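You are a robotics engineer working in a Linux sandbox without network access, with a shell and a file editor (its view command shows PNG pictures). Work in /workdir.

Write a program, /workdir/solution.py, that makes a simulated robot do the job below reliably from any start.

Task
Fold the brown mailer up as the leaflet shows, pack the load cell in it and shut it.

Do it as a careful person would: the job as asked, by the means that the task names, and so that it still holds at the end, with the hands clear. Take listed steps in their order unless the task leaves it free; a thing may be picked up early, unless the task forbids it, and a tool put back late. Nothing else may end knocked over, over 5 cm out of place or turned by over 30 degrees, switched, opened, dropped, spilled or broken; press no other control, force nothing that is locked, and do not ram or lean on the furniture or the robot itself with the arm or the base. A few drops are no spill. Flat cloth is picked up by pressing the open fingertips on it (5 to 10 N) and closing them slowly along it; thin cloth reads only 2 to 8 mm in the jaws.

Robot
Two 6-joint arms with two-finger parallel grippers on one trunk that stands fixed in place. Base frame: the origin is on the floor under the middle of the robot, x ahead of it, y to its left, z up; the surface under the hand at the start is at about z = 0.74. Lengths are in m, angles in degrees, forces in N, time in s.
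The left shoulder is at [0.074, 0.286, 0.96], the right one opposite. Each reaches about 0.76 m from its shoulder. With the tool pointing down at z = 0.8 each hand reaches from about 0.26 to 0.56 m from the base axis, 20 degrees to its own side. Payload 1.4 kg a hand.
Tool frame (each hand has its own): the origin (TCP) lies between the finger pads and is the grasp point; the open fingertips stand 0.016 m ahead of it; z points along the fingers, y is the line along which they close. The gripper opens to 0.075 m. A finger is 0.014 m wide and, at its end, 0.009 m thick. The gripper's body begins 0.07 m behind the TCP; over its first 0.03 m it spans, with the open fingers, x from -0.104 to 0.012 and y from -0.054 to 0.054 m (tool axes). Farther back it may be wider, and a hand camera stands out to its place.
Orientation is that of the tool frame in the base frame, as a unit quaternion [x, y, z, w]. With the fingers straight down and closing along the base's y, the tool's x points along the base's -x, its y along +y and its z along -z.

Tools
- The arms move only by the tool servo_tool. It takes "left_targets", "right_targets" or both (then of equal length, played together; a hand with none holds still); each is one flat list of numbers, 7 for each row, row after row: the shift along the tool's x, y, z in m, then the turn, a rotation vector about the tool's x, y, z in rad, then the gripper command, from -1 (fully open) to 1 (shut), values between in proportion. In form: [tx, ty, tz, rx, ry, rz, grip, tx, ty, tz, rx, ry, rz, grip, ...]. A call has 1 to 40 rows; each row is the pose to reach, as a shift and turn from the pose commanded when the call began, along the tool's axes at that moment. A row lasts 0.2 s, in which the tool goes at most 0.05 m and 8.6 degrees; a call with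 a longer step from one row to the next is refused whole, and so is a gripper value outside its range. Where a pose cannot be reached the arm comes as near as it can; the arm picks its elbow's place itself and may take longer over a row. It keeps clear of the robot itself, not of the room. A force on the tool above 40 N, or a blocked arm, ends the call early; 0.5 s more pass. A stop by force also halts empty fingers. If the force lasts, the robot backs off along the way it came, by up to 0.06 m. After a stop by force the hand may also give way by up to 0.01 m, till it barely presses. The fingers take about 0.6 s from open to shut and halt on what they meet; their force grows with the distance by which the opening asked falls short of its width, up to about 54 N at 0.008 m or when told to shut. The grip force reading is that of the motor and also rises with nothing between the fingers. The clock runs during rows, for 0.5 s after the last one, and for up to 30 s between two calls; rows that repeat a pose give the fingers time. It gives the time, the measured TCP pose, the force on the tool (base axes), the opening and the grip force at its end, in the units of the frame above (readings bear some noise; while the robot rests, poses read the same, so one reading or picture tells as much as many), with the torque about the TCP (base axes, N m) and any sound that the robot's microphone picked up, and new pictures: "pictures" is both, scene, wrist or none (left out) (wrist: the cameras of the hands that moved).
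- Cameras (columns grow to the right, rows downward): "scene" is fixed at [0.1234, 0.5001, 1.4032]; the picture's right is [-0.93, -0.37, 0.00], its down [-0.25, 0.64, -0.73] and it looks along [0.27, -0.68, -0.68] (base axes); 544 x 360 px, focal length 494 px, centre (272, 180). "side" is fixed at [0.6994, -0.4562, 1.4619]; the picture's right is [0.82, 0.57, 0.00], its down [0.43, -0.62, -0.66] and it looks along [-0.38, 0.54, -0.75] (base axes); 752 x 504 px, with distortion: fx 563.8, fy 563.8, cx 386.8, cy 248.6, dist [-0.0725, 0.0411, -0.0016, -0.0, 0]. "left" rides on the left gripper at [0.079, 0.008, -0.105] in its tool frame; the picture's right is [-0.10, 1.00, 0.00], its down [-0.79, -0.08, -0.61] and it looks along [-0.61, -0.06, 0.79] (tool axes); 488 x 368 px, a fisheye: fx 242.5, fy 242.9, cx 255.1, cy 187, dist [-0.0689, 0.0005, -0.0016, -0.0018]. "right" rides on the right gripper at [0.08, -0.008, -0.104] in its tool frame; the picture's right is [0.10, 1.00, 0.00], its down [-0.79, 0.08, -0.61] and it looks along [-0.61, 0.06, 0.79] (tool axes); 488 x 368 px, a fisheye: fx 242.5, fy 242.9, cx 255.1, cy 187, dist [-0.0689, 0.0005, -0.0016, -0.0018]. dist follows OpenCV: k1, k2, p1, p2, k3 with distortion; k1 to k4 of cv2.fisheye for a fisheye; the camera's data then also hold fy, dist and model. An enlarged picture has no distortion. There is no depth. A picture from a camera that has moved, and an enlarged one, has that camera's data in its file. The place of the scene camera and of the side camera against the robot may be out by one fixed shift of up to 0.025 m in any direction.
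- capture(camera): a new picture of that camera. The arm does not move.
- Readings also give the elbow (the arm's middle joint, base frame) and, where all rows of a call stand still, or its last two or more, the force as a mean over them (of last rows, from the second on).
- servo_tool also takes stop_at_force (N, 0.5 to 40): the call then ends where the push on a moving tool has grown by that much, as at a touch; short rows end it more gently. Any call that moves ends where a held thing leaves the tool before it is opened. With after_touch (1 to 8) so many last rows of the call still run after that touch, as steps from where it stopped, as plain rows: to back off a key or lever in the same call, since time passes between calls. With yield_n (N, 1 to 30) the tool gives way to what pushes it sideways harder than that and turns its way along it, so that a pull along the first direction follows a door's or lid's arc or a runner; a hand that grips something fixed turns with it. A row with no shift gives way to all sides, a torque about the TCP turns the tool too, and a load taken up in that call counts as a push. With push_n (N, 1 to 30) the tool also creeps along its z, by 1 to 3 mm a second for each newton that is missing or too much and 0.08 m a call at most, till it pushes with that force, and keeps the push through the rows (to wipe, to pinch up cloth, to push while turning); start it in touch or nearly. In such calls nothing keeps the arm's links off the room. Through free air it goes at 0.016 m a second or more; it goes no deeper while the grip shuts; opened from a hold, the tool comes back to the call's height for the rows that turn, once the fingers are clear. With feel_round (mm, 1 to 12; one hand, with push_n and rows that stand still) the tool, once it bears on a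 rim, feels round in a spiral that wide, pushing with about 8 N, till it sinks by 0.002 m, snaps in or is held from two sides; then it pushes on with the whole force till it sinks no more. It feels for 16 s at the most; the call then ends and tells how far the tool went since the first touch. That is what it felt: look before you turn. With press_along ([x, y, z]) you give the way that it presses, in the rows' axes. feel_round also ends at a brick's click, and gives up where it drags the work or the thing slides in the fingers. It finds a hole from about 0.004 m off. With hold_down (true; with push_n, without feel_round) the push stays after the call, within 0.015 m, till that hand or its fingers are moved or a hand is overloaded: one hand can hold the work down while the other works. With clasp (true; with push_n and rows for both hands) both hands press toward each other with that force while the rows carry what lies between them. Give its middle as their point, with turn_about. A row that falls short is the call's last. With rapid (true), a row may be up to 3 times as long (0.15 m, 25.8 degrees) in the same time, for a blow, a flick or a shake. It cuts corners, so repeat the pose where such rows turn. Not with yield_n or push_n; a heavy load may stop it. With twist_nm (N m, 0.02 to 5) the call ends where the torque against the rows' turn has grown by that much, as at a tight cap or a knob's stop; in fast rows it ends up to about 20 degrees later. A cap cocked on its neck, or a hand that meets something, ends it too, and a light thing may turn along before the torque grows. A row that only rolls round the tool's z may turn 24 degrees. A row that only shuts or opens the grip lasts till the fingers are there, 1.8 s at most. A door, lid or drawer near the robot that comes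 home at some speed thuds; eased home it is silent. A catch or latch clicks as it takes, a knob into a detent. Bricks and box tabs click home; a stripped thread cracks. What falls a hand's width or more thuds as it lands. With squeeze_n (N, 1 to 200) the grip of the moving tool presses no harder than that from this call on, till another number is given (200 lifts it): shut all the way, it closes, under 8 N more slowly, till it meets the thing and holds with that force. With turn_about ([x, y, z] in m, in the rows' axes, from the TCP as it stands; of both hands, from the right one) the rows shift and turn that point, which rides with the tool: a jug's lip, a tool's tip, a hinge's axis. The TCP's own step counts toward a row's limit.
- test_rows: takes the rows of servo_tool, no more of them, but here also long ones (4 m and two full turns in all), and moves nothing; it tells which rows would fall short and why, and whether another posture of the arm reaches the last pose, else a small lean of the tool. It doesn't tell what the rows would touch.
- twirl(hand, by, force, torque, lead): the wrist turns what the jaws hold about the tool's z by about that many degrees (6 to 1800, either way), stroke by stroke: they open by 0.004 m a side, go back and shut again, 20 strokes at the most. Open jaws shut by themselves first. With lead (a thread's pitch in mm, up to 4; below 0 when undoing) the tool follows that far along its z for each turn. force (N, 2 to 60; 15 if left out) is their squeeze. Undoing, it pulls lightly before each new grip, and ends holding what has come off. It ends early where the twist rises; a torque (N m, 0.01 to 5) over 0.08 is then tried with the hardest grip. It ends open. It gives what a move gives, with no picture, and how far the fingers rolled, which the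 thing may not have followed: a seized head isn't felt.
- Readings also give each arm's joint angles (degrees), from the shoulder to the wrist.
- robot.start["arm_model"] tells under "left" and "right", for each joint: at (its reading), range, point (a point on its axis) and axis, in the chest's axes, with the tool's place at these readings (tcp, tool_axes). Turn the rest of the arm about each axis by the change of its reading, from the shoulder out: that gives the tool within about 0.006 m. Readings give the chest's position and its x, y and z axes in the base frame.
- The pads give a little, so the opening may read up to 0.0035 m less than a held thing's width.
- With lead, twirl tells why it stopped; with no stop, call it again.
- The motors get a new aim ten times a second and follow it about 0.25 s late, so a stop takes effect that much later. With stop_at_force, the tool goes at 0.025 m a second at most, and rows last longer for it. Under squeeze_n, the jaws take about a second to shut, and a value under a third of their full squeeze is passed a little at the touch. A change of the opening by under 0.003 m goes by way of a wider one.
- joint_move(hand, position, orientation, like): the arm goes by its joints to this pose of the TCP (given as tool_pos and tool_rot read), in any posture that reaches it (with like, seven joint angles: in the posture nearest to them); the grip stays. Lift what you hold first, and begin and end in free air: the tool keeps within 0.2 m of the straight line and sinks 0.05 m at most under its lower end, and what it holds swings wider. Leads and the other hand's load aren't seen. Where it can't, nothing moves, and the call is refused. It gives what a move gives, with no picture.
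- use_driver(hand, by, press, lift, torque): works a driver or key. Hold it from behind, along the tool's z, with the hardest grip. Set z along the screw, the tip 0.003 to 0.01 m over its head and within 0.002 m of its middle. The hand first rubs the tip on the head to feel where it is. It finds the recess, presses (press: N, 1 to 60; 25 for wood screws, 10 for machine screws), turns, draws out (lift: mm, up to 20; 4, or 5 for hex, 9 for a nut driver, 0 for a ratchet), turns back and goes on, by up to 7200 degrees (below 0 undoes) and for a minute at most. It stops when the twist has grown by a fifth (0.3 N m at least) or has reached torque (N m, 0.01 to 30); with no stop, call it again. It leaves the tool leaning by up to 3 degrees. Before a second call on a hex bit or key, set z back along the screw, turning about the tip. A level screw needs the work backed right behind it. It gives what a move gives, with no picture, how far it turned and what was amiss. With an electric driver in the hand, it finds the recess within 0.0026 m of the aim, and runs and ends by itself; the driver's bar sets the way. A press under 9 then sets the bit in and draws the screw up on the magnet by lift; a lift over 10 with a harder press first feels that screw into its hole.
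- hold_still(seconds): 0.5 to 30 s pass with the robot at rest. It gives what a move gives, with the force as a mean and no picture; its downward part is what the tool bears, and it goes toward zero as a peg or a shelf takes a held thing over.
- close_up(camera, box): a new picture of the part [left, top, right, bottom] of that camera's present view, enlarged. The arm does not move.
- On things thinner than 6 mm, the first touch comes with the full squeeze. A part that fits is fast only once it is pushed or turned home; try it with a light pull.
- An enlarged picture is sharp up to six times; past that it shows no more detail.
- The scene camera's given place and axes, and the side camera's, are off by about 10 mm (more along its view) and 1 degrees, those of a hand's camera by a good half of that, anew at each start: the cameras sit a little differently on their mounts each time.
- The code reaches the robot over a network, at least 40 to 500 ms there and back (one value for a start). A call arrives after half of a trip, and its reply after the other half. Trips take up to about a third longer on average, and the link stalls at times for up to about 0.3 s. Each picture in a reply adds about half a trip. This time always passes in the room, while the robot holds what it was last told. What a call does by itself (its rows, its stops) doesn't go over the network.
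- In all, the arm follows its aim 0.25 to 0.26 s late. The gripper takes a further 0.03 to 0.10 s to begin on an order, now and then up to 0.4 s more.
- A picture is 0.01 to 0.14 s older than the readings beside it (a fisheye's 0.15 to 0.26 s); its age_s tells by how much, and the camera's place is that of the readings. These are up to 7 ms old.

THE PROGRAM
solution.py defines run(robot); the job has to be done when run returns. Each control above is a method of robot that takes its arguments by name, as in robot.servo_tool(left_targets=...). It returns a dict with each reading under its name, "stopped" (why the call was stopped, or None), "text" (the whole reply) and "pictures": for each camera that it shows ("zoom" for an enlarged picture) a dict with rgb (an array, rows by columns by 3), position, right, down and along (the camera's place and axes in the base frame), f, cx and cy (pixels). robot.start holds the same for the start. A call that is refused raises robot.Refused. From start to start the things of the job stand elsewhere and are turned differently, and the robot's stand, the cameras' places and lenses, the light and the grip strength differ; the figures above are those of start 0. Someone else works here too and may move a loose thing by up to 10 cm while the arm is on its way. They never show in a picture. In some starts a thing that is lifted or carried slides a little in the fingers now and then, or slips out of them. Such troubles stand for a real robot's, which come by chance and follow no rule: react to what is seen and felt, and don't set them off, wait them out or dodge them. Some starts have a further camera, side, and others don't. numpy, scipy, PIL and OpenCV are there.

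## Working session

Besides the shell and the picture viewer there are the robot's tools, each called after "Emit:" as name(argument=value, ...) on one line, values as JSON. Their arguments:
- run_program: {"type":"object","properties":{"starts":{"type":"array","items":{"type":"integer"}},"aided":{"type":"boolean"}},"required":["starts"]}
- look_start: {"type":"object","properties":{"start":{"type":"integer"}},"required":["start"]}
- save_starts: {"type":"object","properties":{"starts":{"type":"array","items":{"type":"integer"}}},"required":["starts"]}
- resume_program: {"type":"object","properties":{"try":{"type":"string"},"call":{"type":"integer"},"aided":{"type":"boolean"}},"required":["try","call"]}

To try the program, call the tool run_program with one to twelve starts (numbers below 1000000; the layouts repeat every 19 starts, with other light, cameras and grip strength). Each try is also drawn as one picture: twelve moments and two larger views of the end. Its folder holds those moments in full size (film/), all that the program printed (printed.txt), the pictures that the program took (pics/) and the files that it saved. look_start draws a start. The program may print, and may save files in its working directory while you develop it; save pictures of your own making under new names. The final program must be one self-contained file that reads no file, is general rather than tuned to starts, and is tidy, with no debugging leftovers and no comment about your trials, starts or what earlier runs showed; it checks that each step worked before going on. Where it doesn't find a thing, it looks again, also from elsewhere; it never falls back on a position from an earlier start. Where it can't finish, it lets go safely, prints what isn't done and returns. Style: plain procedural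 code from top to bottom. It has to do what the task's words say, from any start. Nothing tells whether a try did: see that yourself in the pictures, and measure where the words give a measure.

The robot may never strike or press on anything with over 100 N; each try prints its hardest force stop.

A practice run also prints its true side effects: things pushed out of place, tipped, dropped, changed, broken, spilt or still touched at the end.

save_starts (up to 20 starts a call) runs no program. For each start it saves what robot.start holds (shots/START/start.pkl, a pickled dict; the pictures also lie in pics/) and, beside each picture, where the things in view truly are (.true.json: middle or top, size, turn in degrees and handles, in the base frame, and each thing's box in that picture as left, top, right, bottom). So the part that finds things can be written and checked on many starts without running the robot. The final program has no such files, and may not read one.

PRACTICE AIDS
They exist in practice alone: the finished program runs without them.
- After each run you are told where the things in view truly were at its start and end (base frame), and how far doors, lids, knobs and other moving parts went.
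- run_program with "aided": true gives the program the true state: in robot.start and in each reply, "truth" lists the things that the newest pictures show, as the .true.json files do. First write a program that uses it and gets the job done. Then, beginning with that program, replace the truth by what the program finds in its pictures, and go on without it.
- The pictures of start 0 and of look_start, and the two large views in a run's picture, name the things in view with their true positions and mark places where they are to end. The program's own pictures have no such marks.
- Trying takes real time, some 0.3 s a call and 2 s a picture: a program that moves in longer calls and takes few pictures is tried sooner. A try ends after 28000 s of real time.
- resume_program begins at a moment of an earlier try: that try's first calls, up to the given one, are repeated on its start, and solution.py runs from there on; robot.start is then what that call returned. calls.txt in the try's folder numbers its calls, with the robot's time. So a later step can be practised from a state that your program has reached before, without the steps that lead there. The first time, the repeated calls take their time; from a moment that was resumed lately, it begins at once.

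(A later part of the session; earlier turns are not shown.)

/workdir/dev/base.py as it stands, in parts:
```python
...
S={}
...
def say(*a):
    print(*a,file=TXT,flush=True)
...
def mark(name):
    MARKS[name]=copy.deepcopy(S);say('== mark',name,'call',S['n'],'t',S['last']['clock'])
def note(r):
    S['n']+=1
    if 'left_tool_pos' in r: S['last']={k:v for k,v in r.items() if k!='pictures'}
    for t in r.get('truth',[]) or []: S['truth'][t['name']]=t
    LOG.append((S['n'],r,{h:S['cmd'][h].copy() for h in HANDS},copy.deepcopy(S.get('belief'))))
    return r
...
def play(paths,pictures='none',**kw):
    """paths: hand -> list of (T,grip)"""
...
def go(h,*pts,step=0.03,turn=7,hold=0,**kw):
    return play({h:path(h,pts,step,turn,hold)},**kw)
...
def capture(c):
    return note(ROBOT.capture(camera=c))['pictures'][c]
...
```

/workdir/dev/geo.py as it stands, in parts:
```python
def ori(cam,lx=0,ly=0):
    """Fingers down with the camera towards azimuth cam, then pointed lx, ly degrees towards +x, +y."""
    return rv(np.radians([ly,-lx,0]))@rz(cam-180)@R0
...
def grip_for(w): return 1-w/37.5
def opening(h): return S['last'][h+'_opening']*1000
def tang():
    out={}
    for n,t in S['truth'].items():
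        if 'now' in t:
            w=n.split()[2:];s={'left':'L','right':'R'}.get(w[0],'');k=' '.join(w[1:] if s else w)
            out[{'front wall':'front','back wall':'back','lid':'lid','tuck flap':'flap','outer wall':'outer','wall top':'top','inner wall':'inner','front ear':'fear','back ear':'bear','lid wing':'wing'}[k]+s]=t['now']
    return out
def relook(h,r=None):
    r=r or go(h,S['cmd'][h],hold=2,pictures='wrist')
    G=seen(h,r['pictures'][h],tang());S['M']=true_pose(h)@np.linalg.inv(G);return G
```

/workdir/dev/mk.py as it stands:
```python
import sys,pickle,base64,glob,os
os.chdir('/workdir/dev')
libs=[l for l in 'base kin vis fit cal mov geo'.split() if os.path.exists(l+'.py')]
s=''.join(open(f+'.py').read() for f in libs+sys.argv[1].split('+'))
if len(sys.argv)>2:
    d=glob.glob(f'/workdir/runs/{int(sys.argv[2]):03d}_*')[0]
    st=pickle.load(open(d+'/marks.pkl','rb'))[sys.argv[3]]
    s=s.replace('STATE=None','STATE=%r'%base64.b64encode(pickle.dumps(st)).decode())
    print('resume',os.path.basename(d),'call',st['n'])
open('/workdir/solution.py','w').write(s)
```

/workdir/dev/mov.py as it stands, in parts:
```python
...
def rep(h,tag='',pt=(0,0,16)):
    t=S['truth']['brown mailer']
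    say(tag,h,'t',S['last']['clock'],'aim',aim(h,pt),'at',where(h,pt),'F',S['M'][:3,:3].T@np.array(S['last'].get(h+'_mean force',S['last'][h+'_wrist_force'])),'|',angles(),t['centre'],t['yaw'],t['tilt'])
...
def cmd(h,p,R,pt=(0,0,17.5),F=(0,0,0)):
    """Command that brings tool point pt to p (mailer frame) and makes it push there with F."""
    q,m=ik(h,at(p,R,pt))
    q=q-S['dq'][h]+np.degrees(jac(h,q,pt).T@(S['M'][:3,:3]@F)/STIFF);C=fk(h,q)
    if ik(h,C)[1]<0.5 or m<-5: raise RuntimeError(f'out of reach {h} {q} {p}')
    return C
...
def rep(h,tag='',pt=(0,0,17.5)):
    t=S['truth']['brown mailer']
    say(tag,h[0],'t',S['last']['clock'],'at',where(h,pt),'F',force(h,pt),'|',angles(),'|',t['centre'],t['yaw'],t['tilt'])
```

```bash
cd /workdir; cat dev/vis.py dev/fit.py dev/cal.py
```

```text
# ---- the mailer's panels (mm, laid flat): parent, hinge point, hinge axis, outline
def mirror(p): return [(-x,y) for x,y in p[::-1]]
def both(p): return p+mirror(p)
PANELS={'base':(None,None,None,both([(73.2,-44),(73.2,44)])),
 'front':('base',(0,-44),(-1,0),[(70.2,-92.4),(70.2,-44),(-70.2,-44),(-70.2,-92.4),(-10.9,-92.4),(-9.4,-86.9),(-5.4,-83),(0,-81.5),(5.4,-83),(9.4,-86.9),(10.9,-92.4)]),
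 'back':('base',(0,44),(1,0),both([(70.2,44),(70.2,93.2)])),
 'lid':('back',(0,93.2),(1,0),both([(62.3,93.2),(62.3,177.6)])),
 'flap':('lid',(0,177.6),(1,0),both([(57.2,177.6),(57.2,199),(55.6,207),(51,213.8),(44.3,218.4),(36.2,220)]))}
for _n,_p,_x,_o in (('outer','base',73.2,[(73.2,-44),(79,-45.4),(122.3,-45.4),(122.3,45.4),(79,45.4),(73.2,44)]),
    ('top','outer',122.3,[(122.3,-41.2),(129.2,-41.2),(129.2,41.2),(122.3,41.2)]),
    ('inner','top',129.2,[(129.2,-41.2),(175.7,-38.4),(175.7,-10),(178.7,-8),(178.7,8),(175.7,10),(175.7,38.4),(129.2,41.2)]),
    ('fear','front',70.2,[(70.2,-90.2),(84.5,-89.5),(109.6,-75),(109.6,-50.5),(106,-47),(70.2,-47)]),
    ('bear','back',70.2,[(70.2,47),(106,47),(109.6,50.5),(109.6,75.5),(84.5,90),(70.2,90.8)]),
    ('wing','lid',62.3,[(62.3,95.8),(69,97),(76,101),(83,107),(89.5,113.5),(96,122),(101.8,131.5),(101.8,157),(62.3,170.5)])):
    for _s,_t in ((1,'R'),(-1,'L')):
        PANELS[_n+_t]=(_p+_t if _p in('outer','top') else _p,(_s*_x,0),(0,-_s),_o if _s>0 else mirror(_o))
HALF=0.0014
def frames(ang):
    F={}
    for n,(par,pt,ax,_) in PANELS.items():
        if par is None: F[n]=pose([0,0,HALF],np.eye(3));continue
        R=rv(np.array([*ax,0.])*np.radians(ang.get(n,0)));p=np.array([*pt,0])/1000
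        F[n]=F[par]@pose(p-R@p,R)
    return F
def apply(T,X): return np.asarray(X)@T[:3,:3].T+T[:3,3]
def cam_pose(p):
    U,_,V=np.linalg.svd(np.stack([p['right'],p['down'],p['along']],1))
    return pose(p['position'],U@V)
def project(p,X):
    """Pixels of points given in the camera's frame."""
    r=np.hypot(X[...,0],X[...,1])+1e-12
    if p.get('model')=='fisheye':
        t=np.arctan2(r,X[...,2]);k=p['dist']
        xy=X[...,:2]*(t*(1+t**2*(k[0]+t**2*(k[1]+t**2*(k[2]+t**2*k[3]))))/r)[...,None]
    else:
        xy=X[...,:2]/np.maximum(X[...,2:],1e-4)
        if 'dist' in p:
            k=p['dist'];s=np.minimum((xy**2).sum(-1),1.5);x,y=xy[...,0],xy[...,1]
            xy=xy*(1+s*(k[0]+s*(k[1]+s*k[4])))[...,None]+np.stack([2*k[2]*x*y+k[3]*(s+2*x*x),k[2]*(s+2*y*y)+2*k[3]*x*y],-1)
    return xy*[p['f'],p.get('fy',p['f'])]+[p['cx']-0.5,p['cy']-0.5]
def sample(im,q):
    s=q.shape[:-1];q=q.reshape(-1,q.shape[-2],2).astype(np.float32)
    return cv2.remap(im,q[...,0],q[...,1],cv2.INTER_LINEAR).reshape(*s,*im.shape[2:])

NAMES=list(PANELS)
def rim_points():
    pts,dirs,own=[],[],[]
    for i,n in enumerate(NAMES):
        o=np.array(PANELS[n][3],float)
        if np.sum(o[:,0]*np.roll(o[:,1],-1)-o[:,1]*np.roll(o[:,0],-1))<0: o=o[::-1]
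        for a,b in zip(o,np.roll(o,-1,0)):
            L=np.linalg.norm(b-a);k=max(1,int(L/4))
            for u in (np.arange(k)+.5)/k:
                pts.append([*(a+u*(b-a))/1000,0]);dirs.append([*(b-a)/L,0]);own.append(i)
    return np.array(pts),np.array(dirs),np.array(own)
RIM,ALONG,OWNER=rim_points()
OUT=np.cross(ALONG,[0,0,1])
MASKS=np.zeros((len(NAMES),800,800),np.uint8)
for _i,_n in enumerate(NAMES): cv2.fillPoly(MASKS[_i],[np.round((np.array(PANELS[_n][3])+[200,150])*2*8).astype(np.int32)],1,shift=3)
def stack(ang):
    F=frames(ang);return np.array([F[n] for n in NAMES])
def hits(F,eye,X):
    """For rays from eye through X: the ray parameter (1 at X) at which each panel is met, inf if it is not."""
    Fi=np.linalg.inv(F);e=Fi[:,:3,:3]@eye+Fi[:,:3,3]
    d=np.einsum('pij,nj->pni',Fi[:,:3,:3],X-eye)
    best=np.full(d.shape[:2],np.inf)
    for z in (-HALF,HALF):
        t=(z-e[:,2:3])/np.where(np.abs(d[...,2])<1e-9,1e-9,d[...,2])
        uv=np.clip(np.round(((e[:,None,:2]+t[...,None]*d[...,:2])*1000+[200,150])*2),0,799).astype(int)
        inside=MASKS[np.arange(len(F))[:,None],uv[...,1],uv[...,0]]>0
        best=np.minimum(best,np.where(inside&(t>0),t,np.inf))
    return best
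def features(p):
    im=cv2.GaussianBlur(p['rgb'].astype(np.float32),(0,0),0.7)
    r,g,b=im[...,0],im[...,1],im[...,2]
    warm=np.log((r+4)/(g+4))
    card=(warm>0.15)&(warm<0.45)&(g>b+3)&(r>40)
    k=np.exp(-np.median(warm[card])) if card.sum()>50 else 0.78
    return np.dstack([g-k*r,warm,np.log(im.mean(-1)+5)])
def silhouette(p,Tcm,F):
    eye=np.linalg.inv(Tcm)[:3,3];R=F[OWNER,:3,:3]
    rot=lambda V:np.einsum('nij,nj->ni',R,V)
    X=rot(RIM)+F[OWNER,:3,3];t=rot(ALONG);up=R[:,:,2];o=rot(OUT)
    w=np.cross(t,X-eye);w/=np.linalg.norm(w,axis=1)[:,None]
    w*=np.sign((w*o).sum(1))[:,None]
    side=np.sign((w*up).sum(1))
    X=X+up*(side*HALF)[:,None]
    free=~np.isfinite(hits(F,eye,X+w*0.002)).any(0)&~np.isfinite(hits(F,eye,X+w*0.005)).any(0)
    q=project(p,apply(Tcm,X));tq=project(p,apply(Tcm,X+t*0.001))-q
    n=np.stack([tq[:,1],-tq[:,0]],1);n/=np.linalg.norm(n,axis=1)[:,None]+1e-9
    n*=np.sign((n*(project(p,apply(Tcm,X+w*0.001))-q)).sum(1))[:,None]
    H,W=p['rgb'].shape[:2]
    ok=free&(q[:,0]>4)&(q[:,0]<W-5)&(q[:,1]>4)&(q[:,1]<H-5)&(apply(Tcm,X)[:,2]>0.01)
    local=RIM+np.outer(side*HALF,[0,0,1])
    return np.nonzero(ok)[0],local[ok],q[ok],n[ok]
def find_edges(feat,q,n,reach):
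    s=np.arange(-reach-3,reach+3.01,0.5)
    P=sample(feat,q[:,None]+s[None,:,None]*n[:,None])
    g=P[...,0];d=g[:,8:-4]-g[:,4:-8];s=s[6:-6]
    ok=(P[:,:-12,1]>0.10)&(P[:,12:,1]<0.08)&(g[:,12:]>8)
    sc=np.where(ok,d,0)*np.exp(-0.5*(s/reach)**2)
    j=np.clip(sc.argmax(1),1,len(s)-2);i=np.arange(len(q))
    a,b,c=d[i,j-1],d[i,j],d[i,j+1]
    off=s[j]+0.25*np.clip((c-a)/np.maximum(2*b-a-c,1e-6),-2,2)
    return off,sc[i,j]>3
def twist(v): return pose(v[:3],rv(v[3:6]))
def fit_view(p,Tcm,ang={},reaches=(22,16,10,6,4,3,3)):
    feat=features(p);F=stack(ang)
    for reach in reaches:
        idx,local,q,n=silhouette(p,Tcm,F)
        off,ok=find_edges(feat,q,n,reach)
        X=(np.einsum('nij,nj->ni',F[OWNER[idx],:3,:3],local)+F[OWNER[idx],:3,3])[ok];q,n,off=q[ok],n[ok],off[ok]
        J=np.stack([((project(p,apply(Tcm@twist(np.eye(6)[k]*1e-5),X))-q)*n).sum(1)/1e-5 for k in range(6)],1)
        v=np.zeros(6)
        for _ in range(5):
            w=1/(1+((off-J@v)/(reach*0.2))**2)
            v=np.linalg.solve((J.T*w)@J+np.diag([1e4]*3+[1e2]*3),(J.T*w)@off)
        Tcm=Tcm@twist(v)
    return Tcm,ok.sum(),len(ok),np.median(np.abs(off-J@v)),(idx[ok],off-J@v)
def draw(p,Tcm,ang={},k=2):
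    im=cv2.resize((255*(p['rgb'][...,::-1]/255.)**.75).astype(np.uint8),None,fx=k,fy=k,interpolation=cv2.INTER_CUBIC);F=stack(ang)
    X=np.einsum('nij,nj->ni',F[OWNER,:3,:3],RIM)+F[OWNER,:3,3]
    vis=hits(F,np.linalg.inv(Tcm)[:3,3],X).min(0)>0.95
    for u in (project(p,apply(Tcm,X[vis]))+.5)*k*16: cv2.circle(im,tuple(np.clip(u,-1e6,1e6).astype(int).tolist()),20,(0,0,255),-1,cv2.LINE_AA,4)
    return im

TIP=np.array([0.005,0.0385,0.016])
def find_tip(gray,guess):
    K=4;x0,y0=np.round(guess).astype(int)-[30,32]
    w=cv2.resize(gray[y0:y0+80,x0:x0+60],None,fx=K,fy=K,interpolation=cv2.INTER_CUBIC)
    dark=np.percentile(w[-10*K:],15);light=np.percentile(w[:25*K],40)
    n,lab,st,_=cv2.connectedComponentsWithStats((w<dark+0.5*(light-dark)).astype(np.uint8))
    v,u=np.nonzero(lab==1+np.argmax(st[1:,4]));top=v<v.min()+1.5*K
    return np.array([u[top].mean()+.5,v.min()+.5])/K-.5+[x0,y0]
def calibrate(views,M0):
    """views: (hand, tool reading, picture, mailer in camera frame)"""
    X0={};tips={};lens={}
    for h in HANDS:
        mine=[v for v in views if v[0]==h]
        X0[h]=np.linalg.inv(mine[-1][1])@cam_pose(mine[-1][2]);lens[h]={k:v for k,v in mine[-1][2].items() if k!='rgb'}
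        gray=np.median([v[2]['rgb'].mean(-1) for v in mine],0).astype(np.float32)
        tips[h]=np.array([find_tip(gray,project(lens[h],apply(np.linalg.inv(X0[h]),TIP*[1,s,1]))) for s in(-1,1)])
    Q=[ik(v[0],v[1])[0] for v in views]
    def unpack(P):
        return M0@pose([P[0],P[1],0],rv([0,0,P[2]])),{h:np.degrees(P[3+12*i:9+12*i]) for i,h in enumerate(HANDS)},{h:X0[h]@twist(P[9+12*i:15+12*i]) for i,h in enumerate(HANDS)}
    prior=np.array([.03,.03,.1]+2*([.035]*6+[.006,.006,.009]+[.01]*3))
    def res(P):
        M,dq,X=unpack(P);out=[]
        for q,(h,_,_,Tcm) in zip(Q,views):
            G=fk(h,q+dq[h]);E=G@X[h]@Tcm@np.linalg.inv(M);tip=apply(G,[0,0,.016])
            out+=[*(apply(E,tip)-tip)*1000,*np.degrees(Rot.from_matrix(E[:3,:3]).as_rotvec())*4]
        for h in HANDS: out+=list(3*(project(lens[h],apply(np.linalg.inv(X[h]),[TIP*[1,-1,1],TIP]))-tips[h]).ravel())
        return np.r_[out,0.7*P/prior]
    s=least_squares(res,np.zeros(27),loss='soft_l1',f_scale=1.5,x_scale=prior)
    M,S['dq'],S['X']=unpack(s.x);S['lens']=lens
    say('cal',s.x[:3]*[1000,1000,57.3],S['dq'],s.x[9:15]*([1000]*3+[57.3]*3),s.x[21:27]*([1000]*3+[57.3]*3))
    say(s.fun[:6*len(views)].reshape(-1,6).std(0),np.abs(s.fun[:6*len(views)]).max(),s.fun[6*len(views):6*len(views)+8]/3)
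    return M
def true_pose(h,r=None): return fk(h,ik(h,reading(h,r))[0]+S['dq'][h])
```

```bash
cd /workdir; cat dev/mov.py dev/geo.py dev/s1.py dev/e10.py dev/e3.py last.sh dev/lib.py
```

```text
def to_cmd(h,T):
    q,m=ik(h,T);q=q-S['dq'][h];C=fk(h,q)
    if ik(h,C)[1]<1 or m<-5: raise RuntimeError(f'out of reach {h} {q} {T[:3,3]}')
    return C
def mm(*p): return np.array(p,float)/1000
def at(p,R,pt=(0,0,16)):
    """Tool pose (world) that puts the tool point pt (mm) at p (mm, mailer frame), R in the mailer frame."""
    return S['M']@pose(mm(*p)-R@mm(*pt),R)
def mv(h,*pts,**kw):
    return go(h,*[(to_cmd(h,p[0]),p[1]) if isinstance(p,tuple) else to_cmd(h,p) for p in pts],**kw)
def where(h,pt=(0,0,16)): return apply(np.linalg.inv(S['M'])@true_pose(h),mm(*pt))*1000
def aim(h,pt=(0,0,16)): return apply(np.linalg.inv(S['M'])@fk(h,ik(h,S['cmd'][h])[0]+S['dq'][h]),mm(*pt))*1000
def rep(h,tag='',pt=(0,0,16)):
    t=S['truth']['brown mailer']
    say(tag,h,'t',S['last']['clock'],'aim',aim(h,pt),'at',where(h,pt),'F',S['M'][:3,:3].T@np.array(S['last'].get(h+'_mean force',S['last'][h+'_wrist_force'])),'|',angles(),t['centre'],t['yaw'],t['tilt'])
def snap(c='scene',r=0.16,p=(0,0,30)):
    P=ROBOT.start['pictures'].get(c) if c not in S.setdefault('cams',{}) else S['cams'][c]
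    if P is None: P=capture(c)
    S['cams'][c]={k:v for k,v in P.items() if k!='rgb'}
    X=apply(np.linalg.inv(cam_pose(P))@S['M'],mm(*p));q=project(P,X);w=P['f']*r/X[2]
    W,H=(544,360) if c=='scene' else (752,504)
    return zoom(c,[max(0,q[0]-w),max(0,q[1]-w*.66),min(W,q[0]+w),min(H,q[1]+w*.66)])
STIFF=np.array([80,80,80,10,10,10.])
def jac(h,q,pt=(0,0,0)):
    T=fk(h,q);J=[]
    for k in range(6):
        B=fk(h,q+np.eye(6)[k]*1e-3);J.append(apply(B,mm(*pt))-apply(T,mm(*pt)))
    return np.array(J).T/np.radians(1e-3)
def cmd(h,p,R,pt=(0,0,17.5),F=(0,0,0)):
    """Command that brings tool point pt to p (mailer frame) and makes it push there with F."""
    q,m=ik(h,at(p,R,pt))
    q=q-S['dq'][h]+np.degrees(jac(h,q,pt).T@(S['M'][:3,:3]@F)/STIFF);C=fk(h,q)
    if ik(h,C)[1]<0.5 or m<-5: raise RuntimeError(f'out of reach {h} {q} {p}')
    return C
def force(h,pt=(0,0,17.5)):
    q=ik(h,reading(h))[0];tau=STIFF*np.radians(ik(h,S['cmd'][h])[0]-q);w=1/np.array([1,1,1,.25,.25,.25])
    return S['M'][:3,:3].T@np.linalg.lstsq(jac(h,q,pt).T*w[:,None],tau*w,rcond=None)[0]
def rep(h,tag='',pt=(0,0,17.5)):
    t=S['truth']['brown mailer']
    say(tag,h[0],'t',S['last']['clock'],'at',where(h,pt),'F',force(h,pt),'|',angles(),'|',t['centre'],t['yaw'],t['tilt'])

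def ori(cam,lx=0,ly=0):
    """Fingers down with the camera towards azimuth cam, then pointed lx, ly degrees towards +x, +y."""
    return rv(np.radians([ly,-lx,0]))@rz(cam-180)@R0
def hand_boxes(gap):
    g=gap/2;B=[]
    for s in(-1,1):
        for x0,z0,z1,t in((-7,4,17,7.5),(-20,-8,4,8.5),(-34,-20,-8,11),(-52,-32,-20,15),(-78,-44,-32,20),(-104,-64,-44,23)):
            B.append((x0,8,min(s*g,s*(g+t)),max(s*g,s*(g+t)),z0,z1))
    B+=[(-104,12,-54,54,-86,-64),(-98,-14,-29,29,-112,-86),(-73,-15,-29,29,-195,-112),(-15,80,-12,12,-122,-110),(72,104,-22,22,-131,-99)]
    B=np.array(B,float).reshape(-1,3,2)/1000
    return B.mean(2),(B[...,1]-B[...,0])/2
def box_points(c,hf,step=0.012):
    out=[]
    for a,b in zip(c,hf):
        g=np.stack(np.meshgrid(*[np.linspace(-1,1,int(2*x/step)+2) for x in b]),-1).reshape(-1,3)
        out.append(a+b*g[np.abs(g).max(1)>.99])
    return np.concatenate(out)
def box_dist(P,c,hf):
    d=np.abs(P[:,None]-c)-hf
    return (np.linalg.norm(np.maximum(d,0),axis=2)+np.minimum(d.max(2),0)).min(1)
def arm_balls(h,T):
    q=np.radians(ik(h,T)[0]);sg=SIGN[h]
    R=rv([0,0,-sg*q[0]]);p=np.array([0.06,sg*0.3,0.96])+R@[0.02,0,0];P=[]
    for a,link in zip(q[1:4],([0,0,0.264],[-0.06,0,0.245],[0,0,0.074])):
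        R=R@rv([0,a,0]);p=p+R@link;P.append(p)
    return np.array([*np.linspace(P[0],P[1],7),P[2]+R@[-0.065,0,0],P[2]+R@[-0.05,0,-0.045]]),0.042
def gap_of(g): return 37.5*(1-g)
def clear(hands,M,ang={},tips=True):
    """hands: h->(T,grip). Returns least clearances in mm."""
    out={};P={};F=stack(ang)
    for h,(T,g) in hands.items():
        c,hf=hand_boxes(gap_of(g));L=box_points(c,hf,0.008);P[h]=apply(T,L);balls,r=arm_balls(h,T)
        out[h[0]+'reach']=ik(h,T)[1]/1000
        out[h[0]+'deck']=min(box_dist(P[h],np.array([[0,0,.86]]),np.array([[.207,.41,.025]])).min(),box_dist(balls,np.array([[0,0,.86]]),np.array([[.207,.41,.025]])).min()-r)
        body=L[:,2]<-0.008
        out[h[0]+'table']=P[h][body,2].min()-0.74
        Q=apply(np.linalg.inv(M),P[h][body]);best=(1,'')
        for i,n in enumerate(NAMES):
            l=apply(np.linalg.inv(F[i]),Q);uv=np.clip(np.round((l[:,:2]*1000+[200,150])*2),0,799).astype(int)
            d=np.hypot(DIST[i][uv[:,1],uv[:,0]],l[:,2]).min()-HALF
            best=min(best,(d,n))
        out[h[0]+'_'+best[1]]=best[0]
    if len(hands)==2:
        d=1
        for a,b in(HANDS,HANDS[::-1]):
            T,g=hands[b];c,hf=hand_boxes(gap_of(g));Ti=np.linalg.inv(T);balls,r=arm_balls(a,hands[a][0])
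            d=min(d,box_dist(apply(Ti,P[a]),c,hf).min(),box_dist(apply(Ti,balls),c,hf).min()-r,np.linalg.norm(balls[:,None]-arm_balls(b,T)[0],axis=2).min()-2*r)
        out['hands']=d
    return {k:int(round(v*1000)) for k,v in out.items()}
DIST=[cv2.distanceTransform(1-m,cv2.DIST_L2,5)/2000 for m in MASKS]
def low(R):
    c=np.array([(x,y,17.5) for x in(-7,0,7) for y in(-7.5,0,7.5)]);z=(c@R.T)[:,2];return c[z<z.min()+.6].mean(0)
def hold(h,x,y,H,f=14):
    hp=low(H)
    go(h,(cmd(h,(x,y,70),H,hp),1),cmd(h,(x,y,12),H,hp));go(h,cmd(h,(x,y,2),H,hp),cmd(h,(x,y,3),H,hp,(0,0,-f)),step=.005,hold=1);rep(h,'hold',hp)
def seen(h,p,ang={}):
    Tcm=np.linalg.inv(true_pose(h)@S['X'][h])@S['M']
    Tcm,n,N,e,_=fit_view(p,Tcm,ang,reaches=(12,8,5,3,3))
    return np.linalg.inv(S['X'][h]@Tcm)
def grip_for(w): return 1-w/37.5
def opening(h): return S['last'][h+'_opening']*1000
def tang():
    out={}
    for n,t in S['truth'].items():
        if 'now' in t:
            w=n.split()[2:];s={'left':'L','right':'R'}.get(w[0],'');k=' '.join(w[1:] if s else w)
            out[{'front wall':'front','back wall':'back','lid':'lid','tuck flap':'flap','outer wall':'outer','wall top':'top','inner wall':'inner','front ear':'fear','back ear':'bear','lid wing':'wing'}[k]+s]=t['now']
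    return out
def relook(h,r=None):
    r=r or go(h,S['cmd'][h],hold=2,pictures='wrist')
    G=seen(h,r['pictures'][h],tang());S['M']=true_pose(h)@np.linalg.inv(G);return G
def resync(h,T):
    r=ROBOT.joint_move(hand=h,position=T[:3,3].tolist(),orientation=Rot.from_matrix(T[:3,:3]).as_quat().tolist())
    S['cmd'][h]=T.copy();note(r)
def retruth():
    S['M']=pose(mailer()[:3,3]+S.setdefault('bias',S['M'][:3,3]-mailer()[:3,3]),mailer()[:3,:3])
def slide(h,goal,N=5):
    W=ori(180,10);pt=low(W);p=np.array([0,30,2.8])
    go(h,(cmd(h,(0,30,60),W,pt),1),cmd(h,(0,30,10),W,pt))
    go(h,cmd(h,p,W,pt),cmd(h,p,W,pt,(0,0,-N)),step=.008,hold=1);rep(h,'press',pt)
    to=apply(np.linalg.inv(S['M']),[*goal,.7428])*1000;d=(to-p)/np.linalg.norm(to-p);F=d*.4*N+[0,0,-N]
    go(h,cmd(h,p,W,pt,F),cmd(h,to,W,pt,F),step=.015,hold=1);say(to);rep(h,'slid',pt)
    p=where(h,pt);p[2]=2.8
    go(h,cmd(h,p,W,pt),cmd(h,p+[0,0,60],W,pt),step=.02,hold=2,pictures='wrist');retruth();rep(h,'up',pt)
def spin(h,by,N=12):
    a=np.degrees(np.arctan2(S['M'][1,0],S['M'][0,0]));c=150-a-by/2;p=np.array([0,30,2.8]);pt=(0,0,17.5)
    go(h,(cmd(h,(0,30,60),ori(c)),-1));relook(h);go(h,cmd(h,(0,30,10),ori(c)))
    go(h,cmd(h,p,ori(c)),cmd(h,p,ori(c),pt,(0,0,-N)),step=.008,hold=1);rep(h,'press')
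    go(h,*[cmd(h,p,ori(c+u),pt,(0,0,-N)) for u in np.linspace(0,by,13)],turn=6,hold=2,pictures='wrist');rep(h,('spun',by,N))
    p=where(h,pt);p[2]=2.8
    go(h,cmd(h,p,ori(c+by)),cmd(h,p+[0,0,60],ori(c+by)),step=.02,hold=2,pictures='wrist');retruth();rep(h,'up')
def stroke(h,x,lean,w=62,press=22,y0=-98,sq=20,ws=(50,47,44,41,39)):
    def look(tag,r):
        G=seen(h,r['pictures'][h],tang());o=opening(h)/2
        rep(h,tag,(0,o+3.7,17.5));say('   open %.1f grip %.1f'%(2*o,r[h+'_grip_force']),'seen out',apply(G,mm(0,-o,17.5))*1000,'in',apply(G,mm(0,o+3.7,17.5))*1000)
    W=ori(180,0,3.2);pt=(0,w/2+3.7,17.5);y=y0+w+3.7
    go(h,(cmd(h,(x,y,60),W,pt),grip_for(w)));relook(h)
    mid=(0,w/2-12,17.5);P=np.array([x,y,2.8])+W@(np.array(mid)-pt)
    go(h,cmd(h,P+[0,0,8],W,mid));go(h,cmd(h,P,W,mid),cmd(h,P,W,mid,(0,0,-press)),step=.008,hold=1)
    look('squeeze',go(h,(S['cmd'][h],grip_for(ws[0])),hold=1,squeeze_n=sq,pictures='wrist'))
    tip=where(h,(0,-opening(h)/2,17.5));rows=[]
    for a,o in zip([0,-4,-9,-15,*np.linspace(-22,-lean,4)],list(ws[1:])+[ws[-1]]*9):
        pt=(0,max(o,42)/2+7.5,17.5);P=np.array([tip[0],tip[1]+max(o,42)+7.5,2.8])
        rows.append((cmd(h,P,ori(180,0,a),pt,(0,1,-press*(1+a/200))),grip_for(o)))
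    look('lift',play({h:rows+rows[-1:]},pictures='wrist'))
    W=ori(180,0,-lean);g=grip_for(min(75,opening(h)+12))
    go(h,(cmd(h,P,W,pt,(0,0,-4)),g),(cmd(h,P+[0,-4,10],W,pt),g),step=.04,squeeze_n=200)
    look('up',go(h,cmd(h,P+[0,-4,40],ori(180,0,-lean/2),pt),cmd(h,P+[0,0,70],ori(180,0,0),pt),hold=2,pictures='wrist'))
def stroke2(h,x,th0,lean=40,last=10,press=16):
    t=np.radians(th0);edge=np.array([-44-48.4*np.cos(t)-1.4*np.sin(t),1.4+48.4*np.sin(t)-1.4*np.cos(t)])
    w=74;W=ori(180,0,1);pt=(0,w/2+7.5,17.5);y=edge[0]-6+w+7.5
    go(h,(cmd(h,(x,y,70),W,pt),grip_for(w)));relook(h)
    go(h,cmd(h,(x,y,10),W,pt));go(h,cmd(h,(x,y,2.8),W,pt),cmd(h,(x,y,2.8),W,pt,(0,0,-press)),step=.008)
    rows=[];c=edge[1]-2.8
    for a in np.linspace(0,lean,8):
        u=np.array([-np.cos(np.radians(a)),np.sin(np.radians(a))]);b=np.array([y+44,1.4])+c*np.array([u[1],-u[0]])
        o=-b@u+np.sqrt((b@u)**2-b@b+48.4**2)-7.5-2;pt=(0,o/2+7.5,17.5)
        rows.append((cmd(h,(x,y,2.8),ori(180,0,-a),pt,(0,0,-press)),grip_for(o)))
    play({h:rows+rows[-1:]},pictures='wrist',squeeze_n=20);rep(h,'rolled',pt);say(o,opening(h))
    W=ori(180,0,-lean);g=grip_for(74);P=np.array([x,y,2.8]);pt=(0,44.5,17.5)
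    go(h,(cmd(h,P,W,(0,o/2+7.5,17.5),(0,0,-6)),grip_for(o)),(cmd(h,P,W,pt,(0,0,-4)),g),(cmd(h,P+[0,0,4],W,pt),g),step=.03,squeeze_n=200)
    go(h,cmd(h,P+[0,-4,30],ori(180,0,-lean/2),pt),cmd(h,P+[0,0,70],ori(180,0,0),pt),hold=2,pictures='wrist');rep(h,'up')
def wall_pose(h,x,th,r,F=(0,0,0),sg=-1,lean=None):
    t=np.radians(th);return cmd(h,(x,sg*(44+r*np.cos(t)),1.4+r*np.sin(t)),ori(180,0,sg*((lean or th)-90)),F=F)
def main():
    h='left';x=22
    stroke2(h,x,17);mark('s2')
    def off(th):
        go(h,(wall_pose(h,x,th-10,22,(0,0,-2)),1),(wall_pose(h,x,th-25,22),1),(wall_pose(h,x,th-25,23),grip_for(40)),step=.02,hold=2,pictures='wrist');rep(h,'   off')
    now=tang()['front'];relook(h)
    go(h,(wall_pose(h,x,now,70,lean=now+10),grip_for(24)),wall_pose(h,x,now,22,lean=now+10))
    for th,wait in ((90,0),(90,0),(90,8),(100,0),(110,0),(115,0),(120,0),(125,0)):
        now=tang()['front'];relook(h)
        go(h,wall_pose(h,x,now,22,lean=max(now,55)));go(h,(S['cmd'][h],1),squeeze_n=40)
        go(h,*[wall_pose(h,x,a,22,(0,0,-6*min(1,i))) for i,a in enumerate(np.linspace(max(now,55),th,6))],hold=2+5*wait,pictures='wrist');rep(h,(th,wait))
        off(th)
        if th==115: mark('front')
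    note(ROBOT.hold_still(seconds=20));capture(h);rep(h)
def resync(h,T):
    r=ROBOT.joint_move(hand=h,position=T[:3,3].tolist(),orientation=Rot.from_matrix(T[:3,:3]).as_quat().tolist())
    S['cmd'][h]=T.copy();note(r);show(h,'jm')
def main():
    M=mailer();c=M[:3,3];views=[]
    for h in HANDS: resync(h,pose([0.27,SIGN[h]*0.3,1.0],R0))
    for h,sg in (('left',1),('right',-1)):
        az=np.degrees(np.arctan2(c[1]-sg*.3,c[0]-.06))
        for (dx,dy,z,yaw,tilt,roll) in [(0,0,.16,0,-10,0),(-.03,.06,.08,50,-10,0),(.03,-.05,.07,-50,-15,0),(.05,0,.1,0,-30,20),(-.06,0,.07,0,5,-20),(0,-.06,.12,20,-30,0)]:
            T=pose(c+rz(az)@[dx,dy,z],rz(az)@ry(tilt)@rx(roll)@rz(yaw)@R0)
            assert ik(h,T)[1]>1,ik(h,T)
            p=go(h,T,hold=2,pictures='wrist')['pictures'][h]
            say(h,ik(h,reading(h))[0]-ik(h,T)[0])
            Tcm,n,N,e,_=fit_view(p,np.linalg.inv(cam_pose(p))@M);views.append((h,reading(h),p,Tcm))
        go(h,pose([0.27,sg*0.3,0.95],R0))
    S['M']=calibrate(views,M)
    mark('cal')
    for h in HANDS:
        q0=np.array([30,40,80,40,90,0.])
        go(h,fk(h,q0))
        for d in (3,-3,-2.75,-2.5,-2.25,-2,-1.5,-1,0,1,0.5,0,-0.5,-1):
            go(h,fk(h,q0+d),step=.01,turn=2)
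            say(h,d,np.round((ik(h,reading(h))[0]-q0-d)*10,1),S['last'][h+'_wrist_force'])
        note(ROBOT.hold_still(seconds=2))
        say(h,d,np.round((ik(h,reading(h))[0]-q0-d)*10,1))
        go(h,pose([0.27,SIGN[h]*0.3,0.95],R0))
#!/bin/bash
# last.sh [glob of pics] [cols] [width]
d=$(ls -d runs/0* | tail -1); cat $d/out.txt | cut -c1-260
[ -n "$1" ] && python3 sheet.py pics/a.png ${2:-4} ${3:-366} $(ls $d/pics/$1.png)
for f in 'base kin vis fit cal mov geo'.split(): exec(open('/workdir/dev/'+f+'.py').read())
```

```bash
cd /workdir; ls start0 start0/pics pics | head -80; cat runs/025_start10/out.txt | tail -40; cat runs/025_start10/printed.txt | head
```

```text
pics:
a.png
all_left.png
all_right.png
all_scene.png
all_side.png
leaf.png
rect.png

start0:
pics

start0/pics:
000_left.json
000_left.png
000_right.json
000_right.png
000_scene.json
000_scene.png
000_side.json
000_side.png
rolled l t 93.1 at [ 24.8 -20.2   4.6] F [ -1.1   0.1 -15.9] | fw=73 | [0.365, 0.099, 0.741] -65.0 0
48.83553555359271 49.9
up l t 96.9 at [ 21.6 -59.6  71.4] F [-0.   0.   0.7] | fw=36 | [0.371, 0.103, 0.741] -64.0 0
== mark s2 call 41 t 96.9
(90, 0) l t 107.7 at [ 20.9 -47.   21.7] F [-0.2 -0.  -5.2] | fw=89 | [0.372, 0.102, 0.741] -65.0 0
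   off l t 110.2 at [ 21.7 -53.3  22.9] F [ 0.   0.1 -0.2] | fw=44 | [0.377, 0.105, 0.742] -65.0 0
(90, 0) l t 117.5 at [ 20.7 -45.8  22.5] F [-0.2 -0.1 -5.6] | fw=89 | [0.376, 0.105, 0.741] -65.0 0
   off l t 119.8 at [ 21.5 -53.   22.1] F [ 0.1 -0.1  0.2] | fw=47 | [0.379, 0.107, 0.742] -65.0 0
(90, 8) l t 135.9 at [ 21.9 -44.5  23.9] F [-0.2 -0.3 -6.1] | fw=88 | [0.379, 0.107, 0.741] -65.0 0
   off l t 138.4 at [ 21.9 -52.8  22.7] F [ 0.   0.  -0.1] | fw=51 | [0.38, 0.108, 0.742] -65.0 0
(100, 0) l t 146.7 at [ 20.9 -42.1  22.8] F [-0.1 -0.2 -5.7] | fw=99 | [0.379, 0.108, 0.742] -65.0 0
   off l t 148.9 at [ 20.4 -49.3  21.7] F [ 0.2 -0.3  1. ] | fw=54 | [0.382, 0.108, 0.742] -65.0 0
(110, 0) l t 157.7 at [ 22.  -37.   23.3] F [-0.2 -0.4 -6.2] | fw=108 | [0.381, 0.108, 0.741] -65.0 0
   off l t 160.0 at [ 19.9 -46.9  21.1] F [0.3 0.  1.3] | fw=58 | [0.384, 0.111, 0.742] -65.0 0
(115, 0) l t 168.7 at [ 22.8 -35.   23.2] F [-0.3 -0.5 -6.4] | fw=114 | [0.384, 0.111, 0.741] -65.0 0
   off l t 171.1 at [ 20.6 -44.5  22.3] F [0.3 0.2 0.7] | fw=63 | [0.387, 0.114, 0.742] -64.0 0
== mark front call 74 t 171.1
(120, 0) l t 179.9 at [ 21.8 -33.6  21.6] F [ 0.  -0.3 -6.3] | fw=119 | [0.386, 0.113, 0.741] -65.0 0
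   off l t 182.4 at [ 19.9 -42.9  21.7] F [0.3 0.2 1.1] | fw=67 | [0.39, 0.116, 0.742] -64.0 0
(125, 0) l t 191.1 at [ 22.  -32.7  19.8] F [-0.1 -0.2 -5.8] | fw=124 | [0.388, 0.114, 0.741] -64.0 0
   off l t 193.4 at [ 20.7 -41.6  21.7] F [0.1 0.4 1. ] | fw=71 | [0.393, 0.118, 0.742] -63.0 0
 l t 214.0 at [ 20.6 -41.7  22. ] F [0.1 0.4 0.9] | fw=71 | [0.393, 0.118, 0.742] -63.0 0
== mark end call 86 t 214.0
```

View /workdir/start0/pics/000_scene.png

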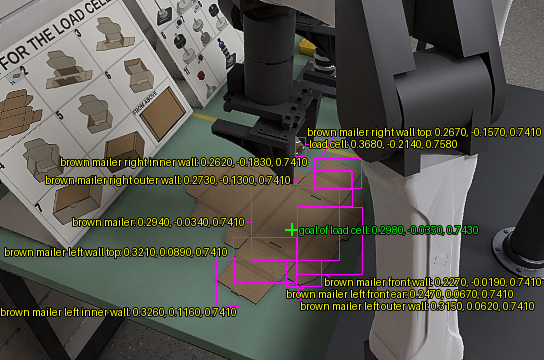

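View /workdir/pics/leaf.png

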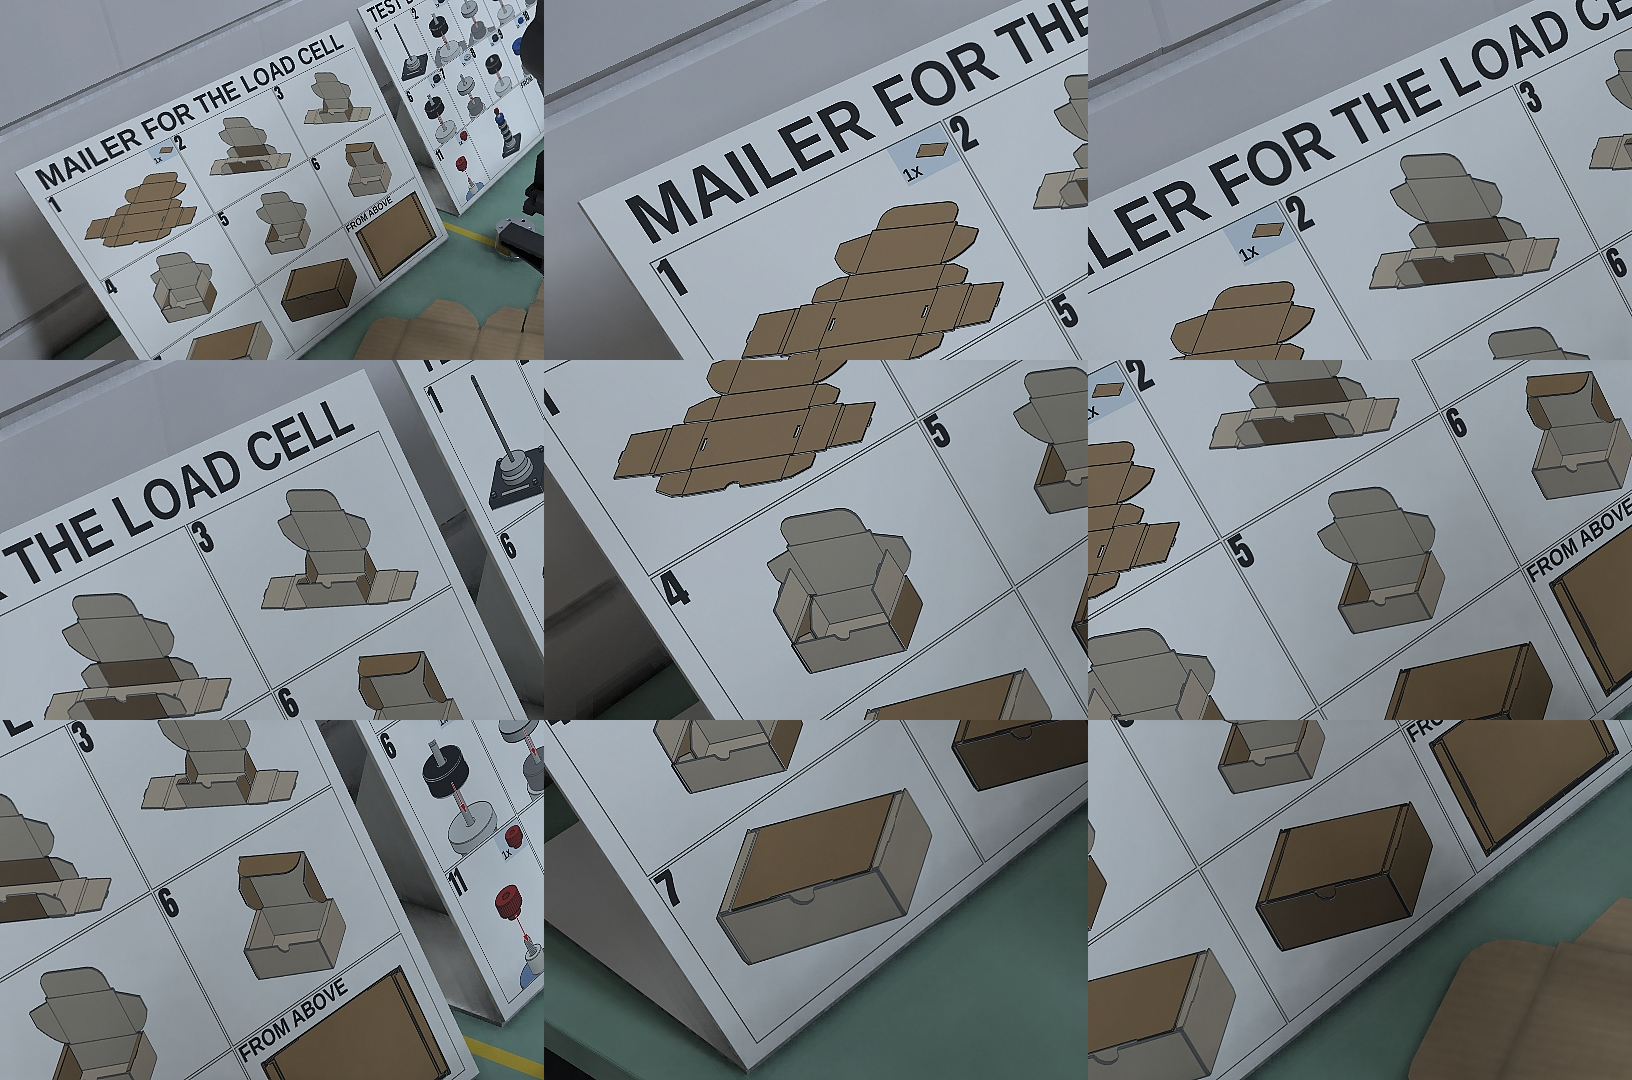

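```bash
cd /workdir; python3 - <<'E'
import json
d=json.load(open('shots/10/pics/000_scene.true.json')) if False else None
import glob
f=sorted(glob.glob('shots/10/pics/*.true.json')); print(f)
d=json.load(open(f[0])); 
for t in (d if isinstance(d,list) else d.get('things',d)): print(t)
E
cat runs/025_start10/calls.txt | tail -3; ls runs/025_start10
```

```text
['shots/10/pics/000_left.true.json', 'shots/10/pics/000_right.true.json', 'shots/10/pics/000_scene.true.json', 'shots/10/pics/000_side.true.json']
{'name': 'brown mailer', 'centre': [0.4, 0.043, 0.741], 'size': [0.146, 0.088, 0.003], 'yaw': -73.0, 'tilt': 0, 'foot_top_z': [0.74, 0.743], 'box': [167, 91, 285, 178]}
{'name': 'load cell', 'centre': [0.547, -0.141, 0.758], 'size': [0.052, 0.06, 0.036], 'yaw': 27.0, 'tilt': 0, 'foot_top_z': [0.74, 0.776], 'box': [135, 207, 155, 229]}
{'name': 'brown mailer inside', 'top': [0.404, 0.044, 0.743], 'size': [0.102, 0.061], 'yaw': -73.0}
{'name': 'brown mailer left front ear', 'centre': [0.31, 0.108, 0.741], 'handles': [[0.309, 0.122, 0.741]], 'moves': 'turns', 'axis': [0.95, 0.3, 0.0], 'pivot': [0.313, 0.089, 0.741], 'now': -0.0, 'shut_open': [90.0, 0.0], 'box': [240, 57, 284, 90]}
{'name': 'red cable nut', 'centre': [0.435, -0.377, 0.897], 'size': [0.03, 0.03, 0.017], 'yaw': -90.0, 'tilt': 0, 'foot_top_z': [0.888, 0.905], 'box': [24, 229, 36, 245]}
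{'name': 'brown mailer left outer wall', 'centre': [0.371, 0.137, 0.741], 'moves': 'turns', 'axis': [0.95, 0.3, 0.0], 'pivot': [0.378, 0.113, 0.741], 'now': -0.0, 'shut_open': [90.0, 0.0], 'box': [259, 75, 317, 144]}
{'name': 'cable bushing', 'centre': [0.435, -0.377, 0.881], 'size': [0.022, 0.022, 0.014], 'yaw': -90.0, 'tilt': 0, 'foot_top_z': [0.874, 0.888], 'box': [28, 224, 38, 238]}
{'name': 'brown mailer left wall top', 'centre': [0.363, 0.163, 0.741], 'moves': 'turns', 'axis': [0.95, 0.3, 0.0], 'pivot': [0.364, 0.16, 0.741], 'now': -0.0, 'shut_open': [90.0, 0.0], 'box': [295, 77, 319, 130]}
{'name': 'brown mailer front wall', 'centre': [0.335, 0.023, 0.741], 'moves': 'turns', 'axis': [-0.3, 0.95, 0.0], 'pivot': [0.358, 0.03, 0.741], 'now': 0.0, 'shut_open': [90.0, 0.0], 'box': [150, 59, 256, 135]}
{'name': 'blue head plate', 'centre': [0.435, -0.377, 0.869], 'size': [0.057, 0.057, 0.012], 'yaw': -90.0, 'tilt': 0, 'foot_top_z': [0.862, 0.875], 'box': [26, 214, 46, 239]}
{'name': 'brown mailer left inner wall', 'centre': [0.355, 0.189, 0.741], 'handles': [[0.35, 0.205, 0.741]], 'moves': 'turns', 'axis': [0.95, 0.3, 0.0], 'pivot': [0.362, 0.167, 0.741], 'now': -0.0, 'shut_open': [90.0, 0.0], 'box': [299, 65, 349, 131]}
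{'name': 'rubber', 'centre': [0.435, -0.377, 0.855], 'size': [0.048, 0.048, 0.016], 'yaw': -90.0, 'tilt': 0, 'foot_top_z': [0.847, 0.863], 'box': [31, 211, 47, 231]}
{'name': 'neck disc', 'centre': [0.435, -0.377, 0.842], 'size': [0.057, 0.057, 0.009], 'yaw': -90.0, 'tilt': 0, 'foot_top_z': [0.838, 0.847], 'box': [31, 206, 50, 229]}
{'name': 'brown mailer left back ear', 'centre': [0.438, 0.148, 0.741], 'handles': [[0.43, 0.159, 0.741]], 'moves': 'turns', 'axis': [0.95, 0.3, 0.0], 'pivot': [0.446, 0.131, 0.741], 'now': 0.0, 'shut_open': [90.0, 0.0], 'box': [283, 137, 315, 169]}
{'name': 'rubber', 'centre': [0.435, -0.377, 0.83], 'size': [0.048, 0.048, 0.016], 'yaw': -90.0, 'tilt': 0, 'foot_top_z': [0.822, 0.838], 'box': [36, 203, 51, 222]}
{'name': 'brown mailer back wall', 'centre': [0.466, 0.064, 0.741], 'moves': 'turns', 'axis': [0.3, -0.95, 0.0], 'pivot': [0.442, 0.056, 0.741], 'now': -0.0, 'shut_open': [90.0, 0.0], 'box': [202, 145, 293, 197]}
84 193.4 s servo_tool
85 214.0 s hold_still
86 214.2 s capture
calls.txt
film
film.png
log.pkl
marks.pkl
out.txt
pics
printed.txt
solution.py
```

```bash
cd /workdir/dev; cat > s2.py <<'E'
def crush(h,x,th0,target,lam=40,press=18,dmax=50,wait=0):
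    t=np.radians(th0);out=48.4*np.cos(t)+1.4*np.sin(t)
    w=74;d=min(dmax,w-max(out,1.4)-6);y=-44+d+7.5
    W=ori(180,0,1);pt=(0,w/2+7.5,17.5)
    go(h,(cmd(h,(x,y,70),W,pt),grip_for(w)));relook(h)
    go(h,cmd(h,(x,y,10),W,pt));go(h,cmd(h,(x,y,2.8),W,pt),cmd(h,(x,y,2.8),W,pt,(0,0,-press)),step=.008)
    def gap(th,a):
        th,a=np.radians([th,a]);n=np.array([np.sin(th),np.cos(th)])
        return (np.array([d+7.5,1.4])@n+1.4)/np.sin(th-a)-7.5
    rows=[];row=lambda a,o,f=press:(cmd(h,(x,y,2.8),ori(180,0,-a),(0,o/2+7.5,17.5),(0,0,-f)),grip_for(o))
    o1=min(70,gap(max(th0,75),lam))
    for u in np.linspace(0,1,8): rows.append(row(lam*u,w+(min(o1+8,w)-w)*u))
    o2=gap(target,lam)
    for o in np.linspace(o1+4,o2,10): rows.append(row(lam,o))
    play({h:rows+rows[-1:]*2},pictures='wrist',squeeze_n=25);rep(h,('crush',target,d),(0,o2/2+7.5,17.5));say(o2,opening(h),S['last'][h+'_grip_force'])
    if wait: note(ROBOT.hold_still(seconds=wait))
    play({h:[row(lam,o,8) for o in np.linspace(o2,w,6)]+[row(a,w,4) for a in np.linspace(lam,0,7)]},squeeze_n=200)
    go(h,cmd(h,(x,y,10),W,pt),cmd(h,(x,y,80),W,pt),hold=2,pictures='wrist');rep(h,'   up')
E
cat > e11.py <<'E'
def main():
    h='left';x=22
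    crush(h,x,17,135);mark('c1')
    for tg,lam,wait in ((150,30,0),(160,25,0),(160,25,25),(170,15,0),(176,10,0)):
        crush(h,x,tang()['front'],tg,lam,wait=wait);mark('c%d_%d'%(tg,wait))
    note(ROBOT.hold_still(seconds=30));capture(h);rep(h)
E
python3 mk.py s1+s2+e11 23 s1
```

```text
resume 023_start10 call 34
```

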